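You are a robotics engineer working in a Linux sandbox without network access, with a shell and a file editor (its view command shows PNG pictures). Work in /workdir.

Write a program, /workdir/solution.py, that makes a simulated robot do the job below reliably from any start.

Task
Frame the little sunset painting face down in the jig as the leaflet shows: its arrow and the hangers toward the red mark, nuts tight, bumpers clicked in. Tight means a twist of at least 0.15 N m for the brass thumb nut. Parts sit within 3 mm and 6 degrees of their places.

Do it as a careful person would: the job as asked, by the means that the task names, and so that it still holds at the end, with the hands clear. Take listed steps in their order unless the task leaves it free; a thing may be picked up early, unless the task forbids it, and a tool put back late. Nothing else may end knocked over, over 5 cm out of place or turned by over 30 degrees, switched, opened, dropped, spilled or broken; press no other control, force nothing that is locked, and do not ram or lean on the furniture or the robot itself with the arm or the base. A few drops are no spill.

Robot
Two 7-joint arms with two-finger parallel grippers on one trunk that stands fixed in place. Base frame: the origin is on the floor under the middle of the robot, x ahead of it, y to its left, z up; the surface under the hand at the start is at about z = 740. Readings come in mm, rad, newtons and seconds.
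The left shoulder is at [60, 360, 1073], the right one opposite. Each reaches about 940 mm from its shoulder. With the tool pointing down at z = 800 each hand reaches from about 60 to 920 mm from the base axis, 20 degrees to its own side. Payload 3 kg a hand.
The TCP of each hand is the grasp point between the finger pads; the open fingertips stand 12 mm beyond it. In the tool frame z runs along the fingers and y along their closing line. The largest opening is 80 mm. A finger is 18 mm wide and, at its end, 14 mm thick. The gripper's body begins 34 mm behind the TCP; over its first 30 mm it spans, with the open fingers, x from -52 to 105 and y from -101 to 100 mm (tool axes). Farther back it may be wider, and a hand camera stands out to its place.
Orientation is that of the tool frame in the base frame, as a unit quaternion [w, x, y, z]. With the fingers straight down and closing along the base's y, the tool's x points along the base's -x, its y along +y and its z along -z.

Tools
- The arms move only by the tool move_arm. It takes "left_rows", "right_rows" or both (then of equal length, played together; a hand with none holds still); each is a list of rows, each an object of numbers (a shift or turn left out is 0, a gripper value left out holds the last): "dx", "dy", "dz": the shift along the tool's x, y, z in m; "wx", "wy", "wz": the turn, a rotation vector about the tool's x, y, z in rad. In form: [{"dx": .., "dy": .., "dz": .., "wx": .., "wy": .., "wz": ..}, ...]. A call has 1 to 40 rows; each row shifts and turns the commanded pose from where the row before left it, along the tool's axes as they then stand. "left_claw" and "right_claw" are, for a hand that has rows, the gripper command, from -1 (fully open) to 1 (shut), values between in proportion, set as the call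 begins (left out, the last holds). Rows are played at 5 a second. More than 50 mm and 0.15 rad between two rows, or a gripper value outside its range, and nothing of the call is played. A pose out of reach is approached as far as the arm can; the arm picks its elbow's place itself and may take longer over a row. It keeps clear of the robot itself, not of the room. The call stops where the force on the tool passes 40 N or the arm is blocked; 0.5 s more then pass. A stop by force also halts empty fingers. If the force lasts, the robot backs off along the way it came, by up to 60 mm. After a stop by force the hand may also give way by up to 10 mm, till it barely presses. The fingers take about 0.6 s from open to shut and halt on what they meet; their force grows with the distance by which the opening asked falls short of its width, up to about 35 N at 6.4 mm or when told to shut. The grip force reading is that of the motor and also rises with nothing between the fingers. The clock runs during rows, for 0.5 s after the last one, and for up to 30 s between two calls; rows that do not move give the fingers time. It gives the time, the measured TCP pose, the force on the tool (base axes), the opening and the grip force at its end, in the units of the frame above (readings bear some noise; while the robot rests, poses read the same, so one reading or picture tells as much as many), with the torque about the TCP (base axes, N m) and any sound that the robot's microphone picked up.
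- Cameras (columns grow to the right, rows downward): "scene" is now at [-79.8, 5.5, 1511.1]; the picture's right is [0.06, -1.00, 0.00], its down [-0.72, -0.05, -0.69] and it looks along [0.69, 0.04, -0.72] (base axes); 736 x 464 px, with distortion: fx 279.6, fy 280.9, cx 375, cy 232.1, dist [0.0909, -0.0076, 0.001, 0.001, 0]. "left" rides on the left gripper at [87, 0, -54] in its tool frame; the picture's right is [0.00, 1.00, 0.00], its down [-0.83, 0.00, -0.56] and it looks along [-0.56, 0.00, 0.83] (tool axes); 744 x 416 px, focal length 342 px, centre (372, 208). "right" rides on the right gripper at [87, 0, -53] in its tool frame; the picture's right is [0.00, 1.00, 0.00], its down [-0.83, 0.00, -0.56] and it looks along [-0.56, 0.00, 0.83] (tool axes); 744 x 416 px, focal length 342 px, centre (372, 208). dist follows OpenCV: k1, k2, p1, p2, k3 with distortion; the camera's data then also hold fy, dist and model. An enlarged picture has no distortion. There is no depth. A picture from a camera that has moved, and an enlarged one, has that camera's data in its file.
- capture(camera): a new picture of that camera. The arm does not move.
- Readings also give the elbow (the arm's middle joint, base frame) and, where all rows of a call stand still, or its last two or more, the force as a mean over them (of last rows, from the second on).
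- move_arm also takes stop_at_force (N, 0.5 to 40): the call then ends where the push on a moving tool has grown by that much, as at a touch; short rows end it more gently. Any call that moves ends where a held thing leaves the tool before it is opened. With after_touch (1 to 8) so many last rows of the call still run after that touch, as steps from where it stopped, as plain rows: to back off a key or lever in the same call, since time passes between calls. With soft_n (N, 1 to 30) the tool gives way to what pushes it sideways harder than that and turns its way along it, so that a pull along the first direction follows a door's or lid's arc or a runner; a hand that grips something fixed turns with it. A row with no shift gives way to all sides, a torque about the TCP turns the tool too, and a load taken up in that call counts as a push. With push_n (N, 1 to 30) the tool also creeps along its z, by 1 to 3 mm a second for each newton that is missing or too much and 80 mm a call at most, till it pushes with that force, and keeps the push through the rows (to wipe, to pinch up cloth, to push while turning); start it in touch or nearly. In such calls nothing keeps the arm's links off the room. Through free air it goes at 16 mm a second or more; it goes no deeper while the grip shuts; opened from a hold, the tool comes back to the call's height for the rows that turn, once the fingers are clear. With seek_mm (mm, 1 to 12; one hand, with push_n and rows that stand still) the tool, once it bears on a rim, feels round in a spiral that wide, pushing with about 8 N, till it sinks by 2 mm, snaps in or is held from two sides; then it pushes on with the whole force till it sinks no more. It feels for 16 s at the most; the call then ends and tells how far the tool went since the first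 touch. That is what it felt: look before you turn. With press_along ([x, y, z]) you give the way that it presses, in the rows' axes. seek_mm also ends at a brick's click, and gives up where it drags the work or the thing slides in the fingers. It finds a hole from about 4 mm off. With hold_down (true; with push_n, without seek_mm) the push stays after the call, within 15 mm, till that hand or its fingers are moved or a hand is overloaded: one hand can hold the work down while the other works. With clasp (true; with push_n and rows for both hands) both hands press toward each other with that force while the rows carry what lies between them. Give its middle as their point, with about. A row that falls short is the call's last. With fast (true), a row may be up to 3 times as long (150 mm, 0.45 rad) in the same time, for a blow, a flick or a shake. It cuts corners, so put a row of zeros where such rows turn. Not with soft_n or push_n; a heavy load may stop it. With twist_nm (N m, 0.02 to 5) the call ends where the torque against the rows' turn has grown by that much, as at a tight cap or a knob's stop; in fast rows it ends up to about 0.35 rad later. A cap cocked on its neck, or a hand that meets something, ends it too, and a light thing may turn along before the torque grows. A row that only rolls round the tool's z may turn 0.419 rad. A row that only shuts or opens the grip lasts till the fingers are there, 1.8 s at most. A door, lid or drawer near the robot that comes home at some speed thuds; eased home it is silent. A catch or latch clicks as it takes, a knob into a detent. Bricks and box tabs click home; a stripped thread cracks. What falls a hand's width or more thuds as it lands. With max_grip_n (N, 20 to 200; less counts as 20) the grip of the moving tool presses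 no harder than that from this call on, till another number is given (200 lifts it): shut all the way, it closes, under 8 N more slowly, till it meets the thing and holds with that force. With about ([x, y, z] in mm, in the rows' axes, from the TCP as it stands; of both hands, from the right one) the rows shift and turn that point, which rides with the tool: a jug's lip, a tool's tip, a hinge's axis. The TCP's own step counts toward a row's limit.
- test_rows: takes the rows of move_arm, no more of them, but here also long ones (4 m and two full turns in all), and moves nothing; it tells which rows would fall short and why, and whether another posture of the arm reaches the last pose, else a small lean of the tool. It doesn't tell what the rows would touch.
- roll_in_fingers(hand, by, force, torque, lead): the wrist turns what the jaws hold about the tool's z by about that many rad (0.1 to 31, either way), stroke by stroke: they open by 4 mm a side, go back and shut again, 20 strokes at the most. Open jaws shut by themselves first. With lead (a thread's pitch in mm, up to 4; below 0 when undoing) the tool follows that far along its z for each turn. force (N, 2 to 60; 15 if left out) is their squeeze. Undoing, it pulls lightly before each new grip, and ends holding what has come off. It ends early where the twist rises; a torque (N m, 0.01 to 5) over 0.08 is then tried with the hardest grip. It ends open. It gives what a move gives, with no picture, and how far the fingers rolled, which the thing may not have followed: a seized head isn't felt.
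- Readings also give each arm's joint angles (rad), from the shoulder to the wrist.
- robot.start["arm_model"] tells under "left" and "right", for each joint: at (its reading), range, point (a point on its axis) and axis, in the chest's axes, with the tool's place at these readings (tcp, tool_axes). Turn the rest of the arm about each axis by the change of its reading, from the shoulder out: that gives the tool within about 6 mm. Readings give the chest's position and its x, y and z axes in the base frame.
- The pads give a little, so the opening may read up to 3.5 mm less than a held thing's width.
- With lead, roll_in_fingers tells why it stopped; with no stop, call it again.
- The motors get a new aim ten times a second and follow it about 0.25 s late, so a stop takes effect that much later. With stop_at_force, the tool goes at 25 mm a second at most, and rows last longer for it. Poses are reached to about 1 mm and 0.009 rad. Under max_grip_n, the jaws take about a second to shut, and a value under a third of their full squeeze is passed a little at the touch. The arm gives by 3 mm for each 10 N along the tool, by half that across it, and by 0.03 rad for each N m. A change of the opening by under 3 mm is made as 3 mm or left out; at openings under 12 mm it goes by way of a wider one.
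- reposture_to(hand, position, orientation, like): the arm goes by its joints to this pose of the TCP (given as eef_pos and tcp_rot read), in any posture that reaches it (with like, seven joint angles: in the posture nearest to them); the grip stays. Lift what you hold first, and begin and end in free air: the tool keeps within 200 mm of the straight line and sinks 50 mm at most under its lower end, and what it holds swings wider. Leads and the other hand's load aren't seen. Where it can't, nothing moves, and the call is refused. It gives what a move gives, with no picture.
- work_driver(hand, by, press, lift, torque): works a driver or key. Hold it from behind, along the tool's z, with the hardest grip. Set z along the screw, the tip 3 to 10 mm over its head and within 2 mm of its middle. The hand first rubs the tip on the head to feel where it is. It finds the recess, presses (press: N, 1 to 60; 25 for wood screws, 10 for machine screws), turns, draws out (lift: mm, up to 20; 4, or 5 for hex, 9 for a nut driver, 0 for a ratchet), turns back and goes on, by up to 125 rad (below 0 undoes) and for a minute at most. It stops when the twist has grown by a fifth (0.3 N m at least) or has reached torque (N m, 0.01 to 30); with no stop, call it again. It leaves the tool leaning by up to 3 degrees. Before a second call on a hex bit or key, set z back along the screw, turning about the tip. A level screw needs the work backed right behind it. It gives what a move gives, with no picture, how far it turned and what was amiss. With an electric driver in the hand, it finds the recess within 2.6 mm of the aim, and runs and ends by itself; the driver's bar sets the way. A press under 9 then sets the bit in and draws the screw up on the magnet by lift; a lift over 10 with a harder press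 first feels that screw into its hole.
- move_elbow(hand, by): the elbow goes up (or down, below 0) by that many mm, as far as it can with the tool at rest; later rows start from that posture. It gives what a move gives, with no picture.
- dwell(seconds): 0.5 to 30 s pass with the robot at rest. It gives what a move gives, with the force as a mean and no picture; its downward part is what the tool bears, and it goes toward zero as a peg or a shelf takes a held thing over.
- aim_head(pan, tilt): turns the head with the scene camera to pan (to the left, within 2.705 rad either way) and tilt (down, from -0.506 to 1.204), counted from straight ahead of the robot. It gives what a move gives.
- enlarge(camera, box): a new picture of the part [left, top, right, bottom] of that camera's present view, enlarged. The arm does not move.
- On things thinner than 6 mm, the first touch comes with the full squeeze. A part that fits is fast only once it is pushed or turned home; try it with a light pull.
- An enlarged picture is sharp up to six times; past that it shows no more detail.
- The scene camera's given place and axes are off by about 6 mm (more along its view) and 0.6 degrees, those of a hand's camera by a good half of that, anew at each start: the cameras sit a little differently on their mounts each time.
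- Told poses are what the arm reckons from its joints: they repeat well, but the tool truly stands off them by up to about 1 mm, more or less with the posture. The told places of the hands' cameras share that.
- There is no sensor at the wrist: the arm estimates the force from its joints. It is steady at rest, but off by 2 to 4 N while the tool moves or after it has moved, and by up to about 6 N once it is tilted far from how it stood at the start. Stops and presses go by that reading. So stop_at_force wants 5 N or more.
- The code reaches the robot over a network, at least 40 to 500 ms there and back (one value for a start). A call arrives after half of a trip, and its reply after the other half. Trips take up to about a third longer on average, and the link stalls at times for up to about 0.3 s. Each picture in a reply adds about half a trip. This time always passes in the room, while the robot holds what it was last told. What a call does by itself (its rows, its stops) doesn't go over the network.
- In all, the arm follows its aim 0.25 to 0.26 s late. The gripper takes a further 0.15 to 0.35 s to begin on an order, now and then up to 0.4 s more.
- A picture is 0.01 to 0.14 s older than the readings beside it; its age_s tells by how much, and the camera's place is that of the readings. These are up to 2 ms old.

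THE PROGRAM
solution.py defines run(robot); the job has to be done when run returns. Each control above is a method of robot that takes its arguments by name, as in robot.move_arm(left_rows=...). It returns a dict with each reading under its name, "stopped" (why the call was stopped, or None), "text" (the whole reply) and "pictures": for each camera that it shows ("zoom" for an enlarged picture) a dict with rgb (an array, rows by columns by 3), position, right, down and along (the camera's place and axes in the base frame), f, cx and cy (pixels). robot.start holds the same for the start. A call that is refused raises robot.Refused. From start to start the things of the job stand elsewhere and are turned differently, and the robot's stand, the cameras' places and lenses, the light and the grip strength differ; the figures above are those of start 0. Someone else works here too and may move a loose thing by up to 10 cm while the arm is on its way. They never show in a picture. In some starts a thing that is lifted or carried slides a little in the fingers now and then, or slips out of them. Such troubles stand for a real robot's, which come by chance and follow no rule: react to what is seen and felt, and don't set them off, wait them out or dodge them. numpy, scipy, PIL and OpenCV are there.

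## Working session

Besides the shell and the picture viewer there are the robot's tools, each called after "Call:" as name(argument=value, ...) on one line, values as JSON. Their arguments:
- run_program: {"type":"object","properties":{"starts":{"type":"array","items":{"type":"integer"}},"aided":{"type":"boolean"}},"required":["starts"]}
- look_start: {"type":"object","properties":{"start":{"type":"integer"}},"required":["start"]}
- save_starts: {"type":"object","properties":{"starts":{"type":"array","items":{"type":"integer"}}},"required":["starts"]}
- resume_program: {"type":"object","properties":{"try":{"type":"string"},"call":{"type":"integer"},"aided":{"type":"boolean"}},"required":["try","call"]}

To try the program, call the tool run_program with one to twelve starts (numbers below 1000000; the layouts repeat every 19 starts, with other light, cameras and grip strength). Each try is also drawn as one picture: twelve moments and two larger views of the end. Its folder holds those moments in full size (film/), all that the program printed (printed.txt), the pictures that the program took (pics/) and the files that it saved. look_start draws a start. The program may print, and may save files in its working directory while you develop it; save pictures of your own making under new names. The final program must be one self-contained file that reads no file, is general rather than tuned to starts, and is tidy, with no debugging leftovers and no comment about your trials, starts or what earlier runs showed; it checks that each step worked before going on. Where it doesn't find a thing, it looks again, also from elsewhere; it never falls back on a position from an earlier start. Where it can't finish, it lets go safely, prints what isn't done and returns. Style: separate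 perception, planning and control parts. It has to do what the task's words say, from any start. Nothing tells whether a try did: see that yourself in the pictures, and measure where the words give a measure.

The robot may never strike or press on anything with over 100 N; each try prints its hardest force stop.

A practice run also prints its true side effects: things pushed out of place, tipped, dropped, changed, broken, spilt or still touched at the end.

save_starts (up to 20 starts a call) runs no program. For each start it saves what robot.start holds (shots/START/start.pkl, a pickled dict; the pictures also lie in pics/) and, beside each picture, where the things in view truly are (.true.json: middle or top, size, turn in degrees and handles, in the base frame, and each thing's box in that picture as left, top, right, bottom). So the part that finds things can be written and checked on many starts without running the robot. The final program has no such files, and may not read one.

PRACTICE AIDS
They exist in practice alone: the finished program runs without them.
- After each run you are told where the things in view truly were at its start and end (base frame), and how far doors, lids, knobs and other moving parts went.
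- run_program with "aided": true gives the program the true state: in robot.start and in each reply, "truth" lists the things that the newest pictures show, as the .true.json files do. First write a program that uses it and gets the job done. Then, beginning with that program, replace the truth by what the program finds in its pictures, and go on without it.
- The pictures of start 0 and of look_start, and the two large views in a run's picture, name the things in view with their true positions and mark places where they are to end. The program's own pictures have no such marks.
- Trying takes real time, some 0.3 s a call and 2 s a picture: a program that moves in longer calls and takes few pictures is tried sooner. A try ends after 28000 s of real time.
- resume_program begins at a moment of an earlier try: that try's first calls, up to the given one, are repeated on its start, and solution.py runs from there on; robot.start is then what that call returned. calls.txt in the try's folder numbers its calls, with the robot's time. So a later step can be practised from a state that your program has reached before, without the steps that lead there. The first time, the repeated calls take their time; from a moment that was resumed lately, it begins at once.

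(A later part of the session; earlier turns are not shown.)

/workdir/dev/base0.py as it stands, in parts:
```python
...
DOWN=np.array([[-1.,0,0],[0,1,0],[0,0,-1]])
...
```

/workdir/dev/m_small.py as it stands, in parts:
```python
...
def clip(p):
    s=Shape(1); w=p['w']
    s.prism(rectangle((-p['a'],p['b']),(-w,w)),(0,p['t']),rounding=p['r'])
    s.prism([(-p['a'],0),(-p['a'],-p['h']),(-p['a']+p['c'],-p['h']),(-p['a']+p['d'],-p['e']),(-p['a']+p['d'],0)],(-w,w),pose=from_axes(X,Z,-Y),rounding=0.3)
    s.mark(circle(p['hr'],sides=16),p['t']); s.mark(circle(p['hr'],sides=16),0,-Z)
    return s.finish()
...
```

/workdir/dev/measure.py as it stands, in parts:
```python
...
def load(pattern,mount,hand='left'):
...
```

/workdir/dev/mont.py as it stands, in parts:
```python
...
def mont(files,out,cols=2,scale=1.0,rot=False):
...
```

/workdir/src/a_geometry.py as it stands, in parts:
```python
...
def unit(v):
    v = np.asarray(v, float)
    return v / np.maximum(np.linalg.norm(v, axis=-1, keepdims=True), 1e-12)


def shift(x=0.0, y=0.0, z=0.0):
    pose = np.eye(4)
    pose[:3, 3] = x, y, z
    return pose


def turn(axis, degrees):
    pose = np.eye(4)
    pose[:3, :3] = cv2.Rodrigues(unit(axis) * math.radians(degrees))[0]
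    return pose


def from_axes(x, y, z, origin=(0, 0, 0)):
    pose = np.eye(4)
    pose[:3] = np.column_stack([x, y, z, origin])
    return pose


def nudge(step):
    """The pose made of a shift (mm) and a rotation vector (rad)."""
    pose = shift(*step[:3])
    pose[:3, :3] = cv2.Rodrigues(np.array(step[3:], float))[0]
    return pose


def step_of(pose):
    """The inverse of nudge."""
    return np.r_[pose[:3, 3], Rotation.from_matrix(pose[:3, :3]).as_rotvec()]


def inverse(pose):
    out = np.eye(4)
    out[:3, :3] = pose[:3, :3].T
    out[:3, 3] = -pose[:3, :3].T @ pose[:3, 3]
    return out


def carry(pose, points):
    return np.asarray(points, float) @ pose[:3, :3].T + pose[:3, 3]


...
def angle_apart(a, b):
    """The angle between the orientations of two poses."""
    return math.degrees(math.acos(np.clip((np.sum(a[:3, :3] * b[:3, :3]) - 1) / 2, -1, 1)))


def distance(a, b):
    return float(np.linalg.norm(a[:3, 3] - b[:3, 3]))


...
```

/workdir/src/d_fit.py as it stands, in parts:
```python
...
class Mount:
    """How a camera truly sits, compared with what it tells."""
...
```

View /workdir/pics/m.png

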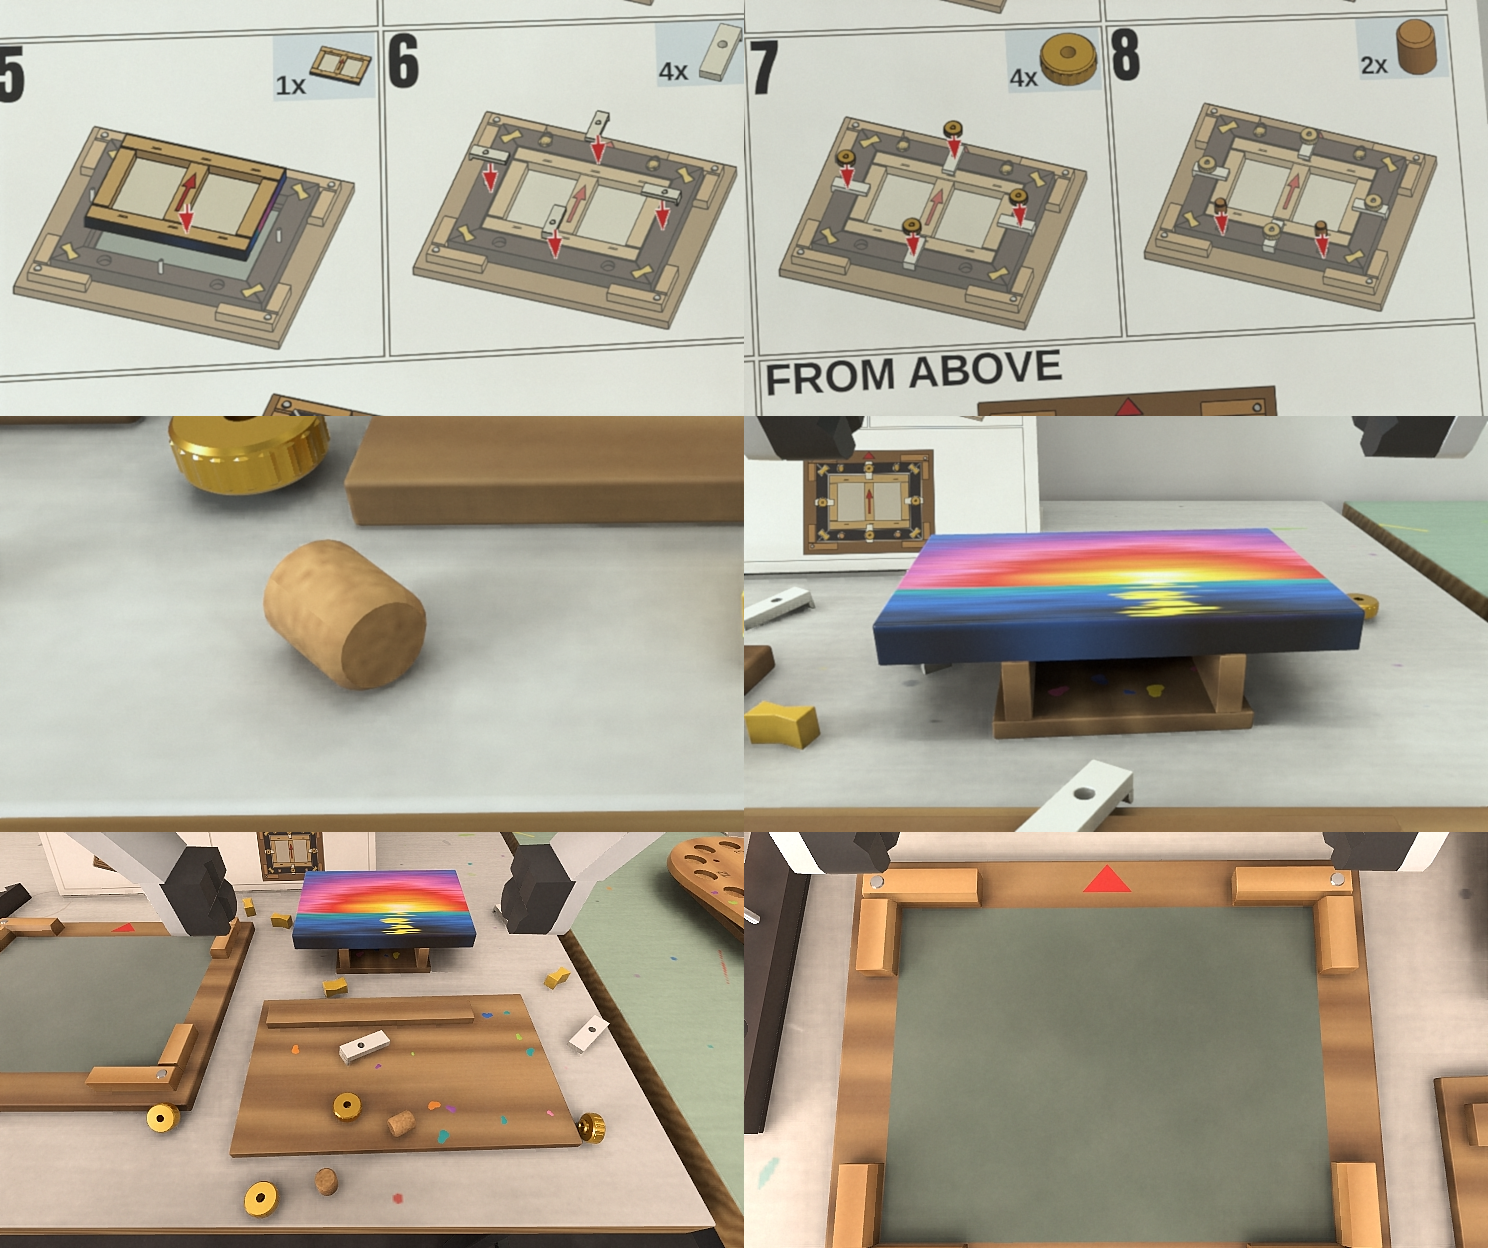

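```bash
cd /workdir; python3 - <<'E'
import pickle
s=pickle.load(open('shots/0/start.pkl','rb'))
print(s.keys())
for h in ('left','right'):
    m=s['arm_model'][h]
    print(h, m.keys() if isinstance(m,dict) else type(m))
    for k,v in m.items():
        if isinstance(v,list) and isinstance(v[0],dict):
            for j in v: print('  ',j)
        else: print(k,v)
print(s['text'][:1500])
E
cat runs/008_start17/printed.txt | cut -c1-230 | head -30
```

```text
dict_keys(['stopped', 'text', 'time_s', 'left_eef_pos', 'left_tcp_rot', 'left_wrist_force', 'left_ft_torque', 'left_grip_width', 'left_finger_force', 'left_joint angles', 'left_elbow', 'right_eef_pos', 'right_tcp_rot', 'right_wrist_force', 'right_ft_torque', 'right_grip_width', 'right_finger_force', 'right_joint angles', 'right_elbow', 'chest position', 'chest axes', 'head pan, tilt', 'pictures', 'arm_model'])
left dict_keys(['at', 'range', 'point', 'axis', 'slides', 'tcp', 'tool_axes'])
at [0.01553, -0.38135, 0.07837, 2.67716, 0.0384, 0.84526, 0.06178]
range [[-2.86234, 2.86234], [-1.72788, 1.72788], [-2.86234, 2.86234], [0.10472, 3.03687], [-2.86234, 2.86234], [-0.57596, 3.12414], [-3.64774, 2.07694]]
point [[60.0, 360.0, 0.0], [60.0, 360.0, 0.0], [-57.6, 361.8, 293.3], [18.6, 354.2, 323.9], [359.7, 329.7, 130.7], [359.7, 329.7, 130.7], [447.5, 324.2, 23.7]]
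axis [[0.0, 0.0, -1.0], [0.0154, 0.9999, 0.0], [0.3722, -0.0058, -0.9281], [0.0881, 0.9957, 0.0292], [-0.7466, 0.0466, 0.6636], [0.0627, 0.998, 0.0004], [0.0001, -0.0004, 1.0]]
slides [False, False, False, False, False, False, False]
tcp [447.5, 324.2, -76.3]
tool_axes [[-1.0, 0.0009, 0.0001], [0.0009, 1.0, 0.0004], [-0.0001, 0.0004, -1.0]]
right dict_keys(['at', 'range', 'point', 'axis', 'slides', 'tcp', 'tool_axes'])
at [0.35517, -0.06074, 0.09669, 2.26456, 0.0075, 0.93689, 0.44785]
range [[-2.86234, 2.86234], [-1.72788, 1.72788], [-2.86234, 2.86234], [0.10472, 3.03687], [-2.86234, 2.86234], [-0.57596, 3.12414], [-3.64774, 2.07694]]
point [[60.0, -360.0, 0.0], [60.0, -360.0, 0.0], [42.0, -366.7, 315.4], [116.1, -330.7, 320.4], [438.9, -175.1, 159.6], [438.9, -175.1, 159.6], [518.3, -137.0, 52.7]]
axis [[0.0, 0.0, 1.0], [-0.3478, 0.9376, 0.0], [-0.0569, -0.0211, 0.9982], [-0.4365, 0.8997, -0.0059], [0.7267, 0.3488, -0.5919], [-0.4326, 0.9016, 0.0002], [0.0003, 0.0004, -1.0]]
slides [False, False, False, False, False, False, False]
tcp [518.3, -137.0, -47.3]
tool_axes [[-1.0, 0.0006, -0.0003], [0.0006, 1.0, 0.0004], [0.0003, 0.0004, -1.0]]
time_s: 0.0
left_eef_pos: [447.7, 324.0, 996.7]
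left_tcp_rot: [0.0, 0.001, 1.0, 0.0]
left_wrist_force: [0.0, 0.0, 0.0]
left_ft_torque: [0.0, 0.0, 0.0]
left_grip_width: 79.9
left_finger_force: 0.0
left_joint angles: [0.016, -0.382, 0.079, 2.677, 0.038, 0.845, 0.061]
left_elbow: [19.0, 354.0, 1396.8]
right_eef_pos: [518.2, -137.1, 1025.7]
right_tcp_rot: [0.0, 0.0, 1.0, 0.0]
right_wrist_force: [0.0, 0.0, 0.0]
right_ft_torque: [0.0, 0.0, 0.0]
right_grip_width: 79.9
right_finger_force: 0.0
right_joint angles: [0.356, -0.061, 0.096, 2.265, 0.007, 0.937, 0.449]
right_elbow: [116.0, -330.9, 1392.9]
chest position: [0.1, -0.2, 1072.9]
chest axes: [[1.0, -0.0002, 0.0], [0.0002, 1.0, 0.0], [0.0, 0.0, 1.0]]
head pan, tilt: [0.065, 0.806]
go left [560.9 150.  954.2] err [ 65.8 -23.3 -63.2] [11.13 -5.47 86.64] None t 133.2 real 1.0 F [-1.3, -0.3, 1.5] q [-0.665, 1.513, 1.606, 1.778, -1.501, 1.724, -3.646]
go left [456.   96.  857.8] err [170.5  30.5  32.9] [ 24.83 -19.81  84.39] None t 134.9 real 0.36 F [-1.2, -0.3, 1.5] q [-0.663, 1.511, 1.604, 1.778, -1.501, 1.726, -3.646]
go left [374.3  96.  839.8] err [250.6  30.4  50.2] [-7.93 14.6  87.34] None t 136.8 real 0.39 F [-0.8, 0.2, 0.5] q [-0.661, 1.6, 1.663, 1.785, -1.574, 1.799, -3.641]
go left [419.1 147.9 845. ] err [ -0.5 -91.2  -0.5] [  0.4   -0.44 123.75] None t 142.0 real 0.58 F [-1.5, -0.8, 1.3] q [-0.635, 1.312, 1.484, 2.347, -1.58, 1.58, -3.644]
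go left [369.9  96.  944.2] err [ 46.3 -16.7 -44. ] [ 7.78 -3.49 60.87] None t 149.4 real 1.18 F [0.3, 0.3, 0.3] q [-0.791, 1.723, 1.709, 2.36, -1.532, 1.855, -3.646]
go left [434.  231.  858.8] err [ -19.  -151.    41.6] [ 17.46 -19.83  59.36] None t 151.1 real 0.34 F [0.2, 0.1, -0.1] q [-0.792, 1.721, 1.709, 2.363, -1.531, 1.857, -3.643]
go left [352.3 231.  840.8] err [  61.9 -151.3   59.4] [-5.51 18.94 61.53] None t 153.0 real 0.35 F [0.0, -0.3, 0.1] q [-0.791, 1.721, 1.709, 2.365, -1.531, 1.855, -3.639]
go left [397.1 282.9 846. ] err [  0.3 -97.3  -0.4] [-6.0000e-02 -2.3000e-01  1.3172e+02] None t 157.5 real 0.45 F [0.0, -1.4, 1.4] q [-1.082, 1.246, 1.531, 2.646, -1.588, 1.513, -3.643]
go left [347.9 231.  945.2] err [ 53.5 -20.5 -52.3] [ 9.38 -4.19 71.81] None t 164.2 real 0.98 F [0.2, -0.4, 0.3] q [-1.236, 1.716, 1.682, 2.613, -1.511, 1.859, -3.644]
```

```bash
cd /workdir; cat > src/f_kinematics.py <<'E'
# =============================================================================
# Planning: the postures of an arm.
# =============================================================================

class Chain:
    """The kinematics of one arm, worked out for many postures at once."""

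    REST = np.array([0.0, 0.1, 0.0, 2.1, 0.0, 0.9, -0.8])
    STIFFNESS = np.array([0.4, 0.2, 1.0, 0.1, 1.0, 0.2, 0.02])
    STRETCHED = 0.55  # the elbow's angle beyond which the arm is too straight to steer

    def __init__(self, model, chest):
        self.at = np.array(model["at"])
        self.limits = np.array(model["range"])
        self.limits[3, 0] = self.STRETCHED
        self.points = carry(chest, model["point"])
        self.axes = unit(np.array(model["axis"]) @ chest[:3, :3].T)
        self.tool = chest @ from_axes(*model["tool_axes"], model["tcp"])
        self.crossers = np.cross(np.eye(3), self.axes[:, None])

    def forward(self, joints):
        """The tool's poses, and a point and the direction of each joint's axis."""
        angles = (np.atleast_2d(joints) - self.at)[:, :, None, None]
        turns = np.eye(3) + np.sin(angles) * self.crossers + (1 - np.cos(angles)) * (self.crossers @ self.crossers)
        pose = np.tile(np.eye(4), (len(angles), 1, 1))
        link = pose.copy()
        points, axes = [], []
        for k in range(7):
            points.append(pose[:, :3, :3] @ self.points[k] + pose[:, :3, 3])
            axes.append(pose[:, :3, :3] @ self.axes[k])
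            link[:, :3, :3] = turns[:, k]
            link[:, :3, 3] = self.points[k] - turns[:, k] @ self.points[k]
            pose = pose @ link
        return pose @ self.tool, np.stack(points, 1), np.stack(axes, 1)

    def room(self, joints):
        """How far each joint is from its nearer stop, in rad."""
        return np.minimum(joints - self.limits[:, 0], self.limits[:, 1] - joints)

    def strain(self, joints):
        """How awkward postures are."""
        cramped = np.maximum(0.55 - self.room(joints), 0)
        return np.sum(self.STIFFNESS * (joints - self.REST) ** 2 + 12 * cramped ** 2, axis=-1)

    def follow(self, poses, joints, rounds=30, relax=0.25):
        """Postures that reach poses, found from the given ones, and whether they do."""
        joints = np.array(np.broadcast_to(joints, (len(poses), 7)))
        for k in range(rounds + 1):
            now, points, axes = self.forward(joints)
            twist = Rotation.from_matrix(poses[:, :3, :3] @ now[:, :3, :3].transpose(0, 2, 1)).as_rotvec()
            error = np.c_[(poses[:, :3, 3] - now[:, :3, 3]) / 300, twist]
            if k == rounds:
                return joints, np.abs(error).max(1) < 0.004
            slopes = np.concatenate([np.cross(axes, now[:, None, :3, 3] - points) / 300, axes], axis=2)
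            cramped = np.maximum(0.55 - self.room(joints), 0) * np.sign(joints - self.limits.mean(1))
            ease = -relax * np.clip(self.STIFFNESS * (joints - self.REST) + 12 * cramped, -0.5, 0.5)
            ease *= k < rounds - 6
            wanted = error - np.einsum("nij,ni->nj", slopes, ease)
            square = slopes.transpose(0, 2, 1) @ slopes + 1e-3 * np.eye(6)
            step = ease + (slopes @ np.linalg.solve(square, wanted[..., None]))[..., 0]
            step /= np.maximum(1, np.abs(step).max(1, keepdims=True) / 0.5)
            joints = np.clip(joints + step, self.limits[:, 0] + 0.06, self.limits[:, 1] - 0.06)

    def solve(self, poses):
        """The easiest posture for each pose and its strain, which is infinite out of reach."""
        poses = np.asarray(poses).reshape(-1, 4, 4)
        seeds = np.tile(self.REST, (2, len(poses), 1))
        seeds[:, :, 6] = [[-2.3], [0.7]]
        joints, reached = self.follow(np.tile(poses, (2, 1, 1)), seeds.reshape(-1, 7))
        strain = np.where(reached, self.strain(joints), np.inf).reshape(2, -1)
        best = (strain.argmin(0), np.arange(len(poses)))
        return joints.reshape(2, -1, 7)[best], strain[best]


E
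cat > /tmp/t.py <<'E'
import pickle,time
for f in ('a_geometry','b_shapes','f_kinematics'): exec(open(f'/workdir/src/{f}.py').read())
s=pickle.load(open('/workdir/shots/0/start.pkl','rb'))
chest=from_axes(*s['chest axes'],s['chest position'])
np.set_printoptions(linewidth=200,precision=2,suppress=True)
for h in ('left','right'):
    c=Chain(s['arm_model'][h],chest)
    print(c.forward(np.array(s[h+'_joint angles']))[0][0])
    for x,y in ((340,-100),(600,0),(700,170),(800,280),(850,-230)):
        P=np.array([shift(x,y,760)@turn(Z,a)@DOWN for a in range(-180,180,30)])
        t=time.time(); q,st=c.solve(P); print(h,x,y,st,round(time.time()-t,3))
    print(c.solve(np.array([shift(600,0,760)@turn(Z,a)@DOWN for a in range(-180,180,30)]))[0])
P=np.array([shift(600,0,760)@turn(Z,a)@DOWN for a in range(-180,180,1)])
t=time.time(); q,st=c.solve(P); print(time.time()-t)
E
python3 /tmp/t.py
```

```text
[[ -1.     0.     0.   447.8 ]
 [  0.     1.     0.   323.55]
 [ -0.     0.    -1.   996.94]
 [  0.     0.     0.     1.  ]]
left 340 -100 [0.49 0.47 0.46 0.46 0.48 0.5  0.54 0.64  inf 1.83 0.56 0.52] 0.01
left 600 0 [0.3  0.27 0.25 0.24 0.24 0.26 0.28 0.32 0.46  inf 1.84 0.34] 0.01
left 700 170 [0.24 0.21 0.18 0.17 0.16 0.17 0.19 0.22 0.26 1.18  inf 0.63] 0.01
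left 800 280 [0.35 0.31 0.28 0.26 0.25 0.26 0.27 0.3  0.33 0.52  inf 2.32] 0.01
left 850 -230 [inf inf inf inf inf inf inf inf inf inf inf inf] 0.01
[[ 0.5   0.78  0.09  1.78 -0.11  0.59 -2.49]
 [ 0.51  0.78  0.08  1.78 -0.1   0.59 -1.96]
 [ 0.51  0.78  0.08  1.78 -0.1   0.59 -1.44]
 [ 0.51  0.78  0.08  1.78 -0.1   0.59 -0.92]
 [ 0.52  0.78  0.07  1.78 -0.09  0.59 -0.4 ]
 [ 0.52  0.78  0.07  1.78 -0.09  0.59  0.12]
 [ 0.52  0.78  0.07  1.78 -0.09  0.59  0.64]
 [ 0.52  0.77  0.07  1.78 -0.08  0.59  1.16]
 [ 0.64  0.77 -0.05  1.78  0.07  0.59  1.59]
 [ 0.05  0.9   0.58  1.74 -0.71  0.72 -3.59]
 [ 0.39  0.79  0.2   1.78 -0.26  0.6  -3.44]
 [ 0.5   0.78  0.09  1.78 -0.11  0.59 -3.01]]
[[  -1.      0.      0.    518.21]
 [   0.      1.     -0.   -137.37]
 [  -0.     -0.     -1.   1025.53]
 [   0.      0.      0.      1.  ]]
right 340 -100 [1.11 1.15 1.2  4.14 1.48 1.17 1.13 1.1  1.08 1.07 1.08 1.09] 0.01
right 600 0 [0.3  0.34 1.84  inf 0.46 0.32 0.28 0.26 0.25 0.24 0.25 0.27] 0.009
right 700 170 [inf inf inf inf inf inf inf inf inf inf inf inf] 0.009
right 800 280 [inf inf inf inf inf inf inf inf inf inf inf inf] 0.01
right 850 -230 [inf inf inf inf inf inf inf inf inf inf inf inf] 0.009
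[[ 0.51  0.78  0.09  1.78 -0.11  0.59 -2.49]
 [ 0.5   0.78  0.09  1.78 -0.11  0.59 -3.01]
 [ 0.39  0.79  0.2   1.78 -0.26  0.6  -3.44]
 [ 0.05  0.9   0.58  1.74 -0.71  0.72 -3.59]
 [ 0.64  0.78 -0.05  1.78  0.07  0.59  1.59]
 [ 0.52  0.78  0.07  1.78 -0.08  0.59  1.16]
 [ 0.52  0.78  0.07  1.78 -0.09  0.59  0.64]
 [ 0.52  0.78  0.07  1.78 -0.09  0.59  0.12]
 [ 0.52  0.78  0.07  1.78 -0.09  0.59 -0.4 ]
 [ 0.51  0.78  0.08  1.78 -0.1   0.59 -0.92]
 [ 0.51  0.78  0.08  1.78 -0.1   0.59 -1.44]
 [ 0.51  0.78  0.08  1.78 -0.1   0.59 -1.96]]
0.10260653495788574
```

```bash
cd /workdir; cat > src/h_arm.py <<'E'
# =============================================================================
# Control: the robot and its arms.
# =============================================================================

class Link:
    """The robot with its newest readings."""

    def __init__(self, robot):
        self.robot = robot
        self.readings = dict(robot.start)

    def call(self, control, **arguments):
        reply = getattr(self.robot, control)(**arguments)
        self.readings.update(reply)
        return reply


class Arm:
    """One arm with its gripper and camera."""

    ROW_MM, ROW_DEGREES = 45.0, 8.0

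    def __init__(self, link, side):
        self.link, self.side = link, side
        start = link.readings
        self.chain = Chain(start["arm_model"][side], from_axes(*start["chest axes"], start["chest position"]))
        self.mount = Mount()
        self.lens = start["pictures"][side]
        self.aim = self.pose  # the pose last commanded
        self.load = None      # the thing held, with its pose in the tool's frame

    def reading(self, name):
        return np.array(self.link.readings[f"{self.side}_{name}"])

    @property
    def pose(self):
        pose = shift(*self.reading("eef_pos"))
        pose[:3, :3] = Rotation.from_quat(np.roll(self.reading("tcp_rot"), -1)).as_matrix()
        return pose

    @property
    def joints(self):
        return self.reading("joint angles")

    @property
    def opening(self):
        return float(self.reading("grip_width"))

    @property
    def force(self):
        return self.reading("wrist_force")

    def rows_through(self, poses, step):
        rows, last = [], self.aim
        for pose in poses:
            whole = step_of(inverse(last) @ pose)
            count = max(1, math.ceil(max(np.linalg.norm(whole[:3]) / step,
                                         math.degrees(np.linalg.norm(whole[3:])) / self.ROW_DEGREES) - 1e-6))
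            stops = [last @ nudge(whole * k / count) for k in range(count + 1)]
            rows += [step_of(inverse(a) @ b) for a, b in zip(stops, stops[1:])]
            last = pose
        names, scales = ("dx", "dy", "dz", "wx", "wy", "wz"), (1e-3,) * 3 + (1,) * 3
        return [dict(zip(names, (row * scales).tolist())) for row in rows]

    def move(self, *poses, step=ROW_MM, opening=None, rest=0, **options):
        """Goes straight through poses and stands still for some rows. Returns why it was stopped, or None."""
        rows = self.rows_through(poses, step) + [{"dz": 0.0}] * rest
        if opening is not None:
            options[f"{self.side}_claw"] = float(np.clip(1 - opening / 40, -1, 1))
        stopped = None
        while rows and not stopped:
            stopped = self.link.call("move_arm", **{f"{self.side}_rows": rows[:40]}, **options)["stopped"]
            rows = rows[40:]
        self.aim = poses[-1] if poses else self.aim
        yielded = stopped or "push_n" in options or "soft_n" in options
        if yielded or distance(self.aim, self.pose) > 3 or angle_apart(self.aim, self.pose) > 2:
            self.aim = self.pose
        return stopped

    def swing_to(self, pose, joints):
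        """Goes to a pose by the joints. Returns whether the robot agreed to."""
        quaternion = np.roll(Rotation.from_matrix(pose[:3, :3]).as_quat(), 1)
        try:
            reply = self.link.call("reposture_to", hand=self.side, position=pose[:3, 3].tolist(),
                                   orientation=quaternion.tolist(), like=joints.tolist())
        except self.link.robot.Refused as refusal:
            print("refused", refusal)
            return False
        self.aim = self.pose
        return not reply["stopped"] and distance(self.aim, pose) < 10

    def look(self, box=None):
        """A picture from the hand's camera, or of a part of its view."""
        if box is None:
            picture = self.link.call("capture", camera=self.side)["pictures"][self.side]
        else:
            picture = self.link.call("enlarge", camera=self.side, box=[float(v) for v in box])["pictures"]["zoom"]
        return picture


E
cat > dev/x_survey.py <<'E'
import pickle,time,json
CAMERA=from_axes(Y,(-0.8267,0,-0.5627),(-0.5627,0,0.8267),(86.6,0,-54))
np.set_printoptions(linewidth=200,precision=2,suppress=True)
def run(robot):
    link=Link(robot); arms={s:Arm(link,s) for s in ('left','right')}
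    pics=[]; truth={}
    def shot(a,box=None):
        p=a.look(box); p=dict(p,side=a.side,tool=a.pose,opening=a.opening,box=box,stop=len(stops))
        p['rgb']=cv2.imencode('.png',p['rgb'])[1]; pics.append(p)
        tr=link.readings.get('truth') or []
        for t in (tr['things'] if isinstance(tr,dict) else tr): truth[(t['name'],tuple(t['centre']))]=t
    stops=[]
    for side,ys in (('left',(130,400,640)),('right',(-130,-400))):
        a=arms[side]; o=arms['right' if side=='left' else 'left']
        P=shift(330,np.sign(o.chain.points[0,1])*520,1050)@DOWN; q,st=o.chain.solve(P); t=link.readings['time_s']; print('park',o.swing_to(P,q[0]),link.readings['time_s']-t,link.readings['text'][:200].replace('\n',' | '))
        for x,yy in ((470,ys),(730,ys[::-1])):
            for y in yy:
                cams=[shift(x,y,745)@turn(Z,90+f)@turn(X,180)@turn(X,t)@shift(0,0,-330) for f in (0,180) for t in (-20,-10,0,10,20)]
                tilt=np.array([t for f in (0,180) for t in (-20,-10,0,10,20)])
                tools=np.array([c@inverse(CAMERA) for c in cams]); q,st=a.chain.solve(tools)
                k=np.argmin(st+(tilt/15)**2+0.1*np.abs(q-a.joints).max(1)); t=link.readings['time_s']; t0=time.time(); dq=np.abs(q[k]-a.joints).max()
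                ok=a.swing_to(tools[k],q[k])
                print(side,x,y,k,ok,'dq',round(dq,2),'t',round(link.readings['time_s']-t,1),round(time.time()-t0,1),step_of(inverse(tools[k])@a.pose)*[1,1,1,57,57,57],a.joints-q[k])
                a.move(rest=2)
                shot(a)
                for u in (0,1):
                    for v in (0,1): shot(a,(u*344,v*192,u*344+400,v*192+224))
                stops.append(1)
    pickle.dump((pics,list(truth.values())),open('survey.pkl','wb'))
    print(len(truth))
E
cat > dev/build.sh <<'E'
#!/bin/bash
# build.sh [extra files]: concatenates src parts (+ dev extras) into solution.py
cd /workdir; cat src/[a-z]_*.py "$@" > solution.py; python3 -c "import ast;ast.parse(open('solution.py').read())"; wc -l solution.py
E
chmod +x dev/build.sh; dev/build.sh dev/x_survey.py
```

```text
604 solution.py
```

Call:
run_program(starts=[0], aided=true)

```text
start 0: the program ran to its end; ended at 51 s after 72 calls; force stops 0; side effects: none; picture: runs/010_start0/film.png
truly, at the start (base frame, mm): hanger frame bar middle [761.0, 553.0, 760.0], turned -4.0 degrees; drilled frame bar middle [746.0, 415.0, 760.0], turned 2.0 degrees; short frame bar middle [646.0, 483.0, 760.0], turned 1.0 degrees; short frame bar middle [657.0, 680.0, 760.0], turned -160.0 degrees; yellow bow-tie peg middle [730.0, 28.0, 746.0], turned -102.0 degrees; white canvas clip middle [843.0, 225.0, 743.0], turned 60.0 degrees; yellow bow-tie peg middle [508.0, -43.0, 746.0], turned -2.0 degrees; white canvas clip middle [661.0, -86.0, 756.0], turned 61.0 degrees; yellow bow-tie peg middle [504.0, 87.0, 746.0], turned -48.0 degrees; white canvas clip middle [806.0, -2.0, 743.0], turned -48.0 degrees; yellow bow-tie peg middle [502.0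, -201.0, 746.0], turned 83.0 degrees; white canvas clip middle [860.0, 91.0, 743.0], turned 56.0 degrees; little sunset painting middle [798.0, -96.0, 780.0], turned -86.0 degrees; brass thumb nut middle [542.0, 37.0, 745.0], turned -169.0 degrees; brass thumb nut middle [530.0, -124.0, 753.0], turned -139.0 degrees; brass thumb nut middle [858.0, -230.0, 745.0], turned 33.0 degrees
truly, at the end (base frame, mm): hanger frame bar middle [761.0, 553.0, 760.0], turned -4.0 degrees; drilled frame bar middle [746.0, 415.0, 760.0], turned 2.0 degrees; short frame bar middle [646.0, 483.0, 760.0], turned 1.0 degrees; short frame bar middle [657.0, 680.0, 760.0], turned -160.0 degrees; yellow bow-tie peg middle [730.0, 28.0, 746.0], turned -102.0 degrees; white canvas clip middle [843.0, 225.0, 743.0], turned 60.0 degrees; yellow bow-tie peg middle [508.0, -43.0, 746.0], turned -2.0 degrees; white canvas clip middle [661.0, -86.0, 756.0], turned 61.0 degrees; yellow bow-tie peg middle [504.0, 87.0, 746.0], turned -48.0 degrees; white canvas clip middle [806.0, -2.0, 743.0], turned -48.0 degrees; yellow bow-tie peg middle [502.0, -201.0, 746.0], turned 83.0 degrees; white canvas clip middle [860.0, 91.0, 743.0], turned 56.0 degrees; little sunset painting middle [798.0, -96.0, 780.0], turned -86.0 degrees; brass thumb nut middle [542.0, 37.0, 745.0], turned -169.0 degrees; brass thumb nut middle [530.0, -124.0, 753.0], turned -139.0 degrees; brass thumb nut middle [858.0, -230.0, 745.0], turned 33.0 degrees
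park True 2.2 time_s: 2.2 | left_eef_pos: [447.7, 323.9, 996.7] | left_tcp_rot: [0.0, 0.001, 1.0, 0.0] | left_wrist_force: [-0.1, -1.1, 0.1] | left_ft_torque: [0.16, 0.04, 0.03] | left_grip_width: 79.9 | left_finger_force: 0.2
left 470 130 2 True dq 0.81 t 2.1 0.9 [ 0.4  -0.2   0.31  0.    0.06 -0.  ] [-0.01  0.    0.01  0.   -0.   -0.    0.  ]
left 470 400 2 True dq 0.41 t 3.1 0.9 [-0.45 -1.6  -0.39 -0.18 -0.16  0.18] [ 0.03  0.   -0.03 -0.    0.01 -0.   -0.  ]
left 470 640 2 True dq 0.36 t 2.1 0.7 [-0.4   1.6   0.25  0.5  -0.16 -0.08] [ 0.    0.   -0.01 -0.    0.01  0.   -0.  ]
left 730 640 0 True dq 0.5 t 2.5 0.9 [-0.63  0.1   0.41 -0.34  0.23 -0.04] [ 0.01  0.   -0.01 -0.   -0.    0.    0.  ]
left 730 400 7 True dq 2.75 t 5.3 2.3 [ 0.05  0.   -0.42 -0.11  0.06 -0.03] [-0.07  0.01  0.07 -0.   -0.08  0.    0.06]
left 730 130 6 True dq 0.81 t 2.8 1.1 [-0.23  0.1  -0.01  0.11 -0.    0.02] [-0.03  0.    0.03 -0.   -0.03  0.    0.02]
park True 4.5 time_s: 31.4 | left_eef_pos: [329.7, 520.6, 1049.7] | left_tcp_rot: [0.001, 0.0, 1.0, -0.001] | left_wrist_force: [-1.0, -3.0, 2.8] | left_ft_torque: [0.45, -0.08, 0.04] | left_grip_width: 79.9 | left_finger_forc
right 470 -130 2 True dq 1.06 t 3.3 1.6 [ 0.46 -0.4  -0.13 -0.15 -0.05 -0.28] [-0.02 -0.    0.02  0.   -0.   -0.   -0.  ]
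right 470 -400 2 True dq 0.4 t 2.4 0.8 [ 0.1  -1.    0.22 -0.22 -0.05 -0.07] [ 0.03 -0.   -0.03  0.    0.01 -0.   -0.01]
right 730 -400 7 True dq 3.08 t 5.7 2.7 [-0.21  0.    0.14 -0.08  0.2  -0.14] [-0.04  0.    0.03  0.   -0.07 -0.    0.05]
right 730 -130 6 True dq 0.78 t 3.0 1.2 [ 0.21 -0.3  -0.25  0.02 -0.   -0.11] [-0.03 -0.    0.04 -0.   -0.02  0.    0.01]
18
```

```bash
cd /workdir; python3 - <<'E'
import pickle,cv2,sys
sys.path.insert(0,'dev'); from mont import mont
p,t=pickle.load(open('runs/010_start0/survey.pkl','rb'))
for x in t: print(x['name'],x['centre'],x['size'],x['yaw'],x['tilt'])
w=[cv2.imdecode(x['rgb'],1)[:,:,::-1] for x in p if x['box'] is None]
mont([w[i] for i in (0,4,5,6,8,9)],'pics/m.png',2,1)
print({k:v for k,v in p[1].items() if k!='rgb'})
E
```

```text
drilled frame bar [746.0, 415.0, 760.0] [231.0, 32.0, 41.0] 2.0 0
short frame bar [646.0, 483.0, 760.0] [180.0, 32.0, 41.0] 1.0 0
short frame bar [657.0, 680.0, 760.0] [180.0, 32.0, 41.0] -160.0 0
yellow bow-tie peg [730.0, 28.0, 746.0] [22.0, 12.0, 13.0] -102.0 0
white canvas clip [843.0, 225.0, 743.0] [14.0, 42.0, 11.0] 60.0 7
yellow bow-tie peg [508.0, -43.0, 746.0] [22.0, 12.0, 13.0] -2.0 0
white canvas clip [661.0, -86.0, 756.0] [14.0, 42.0, 11.0] 61.0 0
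yellow bow-tie peg [504.0, 87.0, 746.0] [22.0, 12.0, 13.0] -48.0 0
white canvas clip [806.0, -2.0, 743.0] [14.0, 42.0, 11.0] -48.0 7
yellow bow-tie peg [502.0, -201.0, 746.0] [22.0, 12.0, 13.0] 83.0 0
white canvas clip [860.0, 91.0, 743.0] [14.0, 42.0, 11.0] 56.0 7
little sunset painting [798.0, -96.0, 780.0] [178.0, 127.0, 16.0] -86.0 0
brass thumb nut [542.0, 37.0, 745.0] [22.0, 22.0, 11.0] -169.0 0
brass thumb nut [530.0, -124.0, 753.0] [22.0, 22.0, 11.0] -139.0 0
brass thumb nut [858.0, -230.0, 745.0] [22.0, 22.0, 11.0] 33.0 0
brass thumb nut [502.0, 147.0, 745.0] [22.0, 22.0, 11.0] -34.0 0
hanger frame bar [761.0, 553.0, 760.0] [231.0, 32.0, 41.0] -4.0 0
cork bumper [584.0, -258.0, 747.0] [14.0, 14.0, 17.0] -173.0 90
{'position': array([ 469.4,  129.8, 1075.3]), 'right': array([-0.0017,  1.    , -0.0021]), 'down': array([1.0e+00, 1.7e-03, 8.0e-04]), 'along': array([ 8.0e-04, -2.1e-03, -1.0e+00]), 'f': 634.2, 'cx': 690.9, 'cy': 386.3, 'age_s': 0.095, 'side': 'left', 'tool': array([[-8.27192457e-01, -5.87780758e-04, -5.61918404e-01,
         5.11200000e+02],
       [ 5.87780758e-04,  9.99998001e-01, -1.91128709e-03,
         1.30000000e+02],
       [ 5.61918404e-01, -1.91128709e-03, -8.27190458e-01,
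         9.81800000e+02],
       [ 0.00000000e+00,  0.00000000e+00,  0.00000000e+00,
         1.00000000e+00]]), 'opening': 79.9, 'box': (0, 0, 400, 224), 'stop': 0}
```

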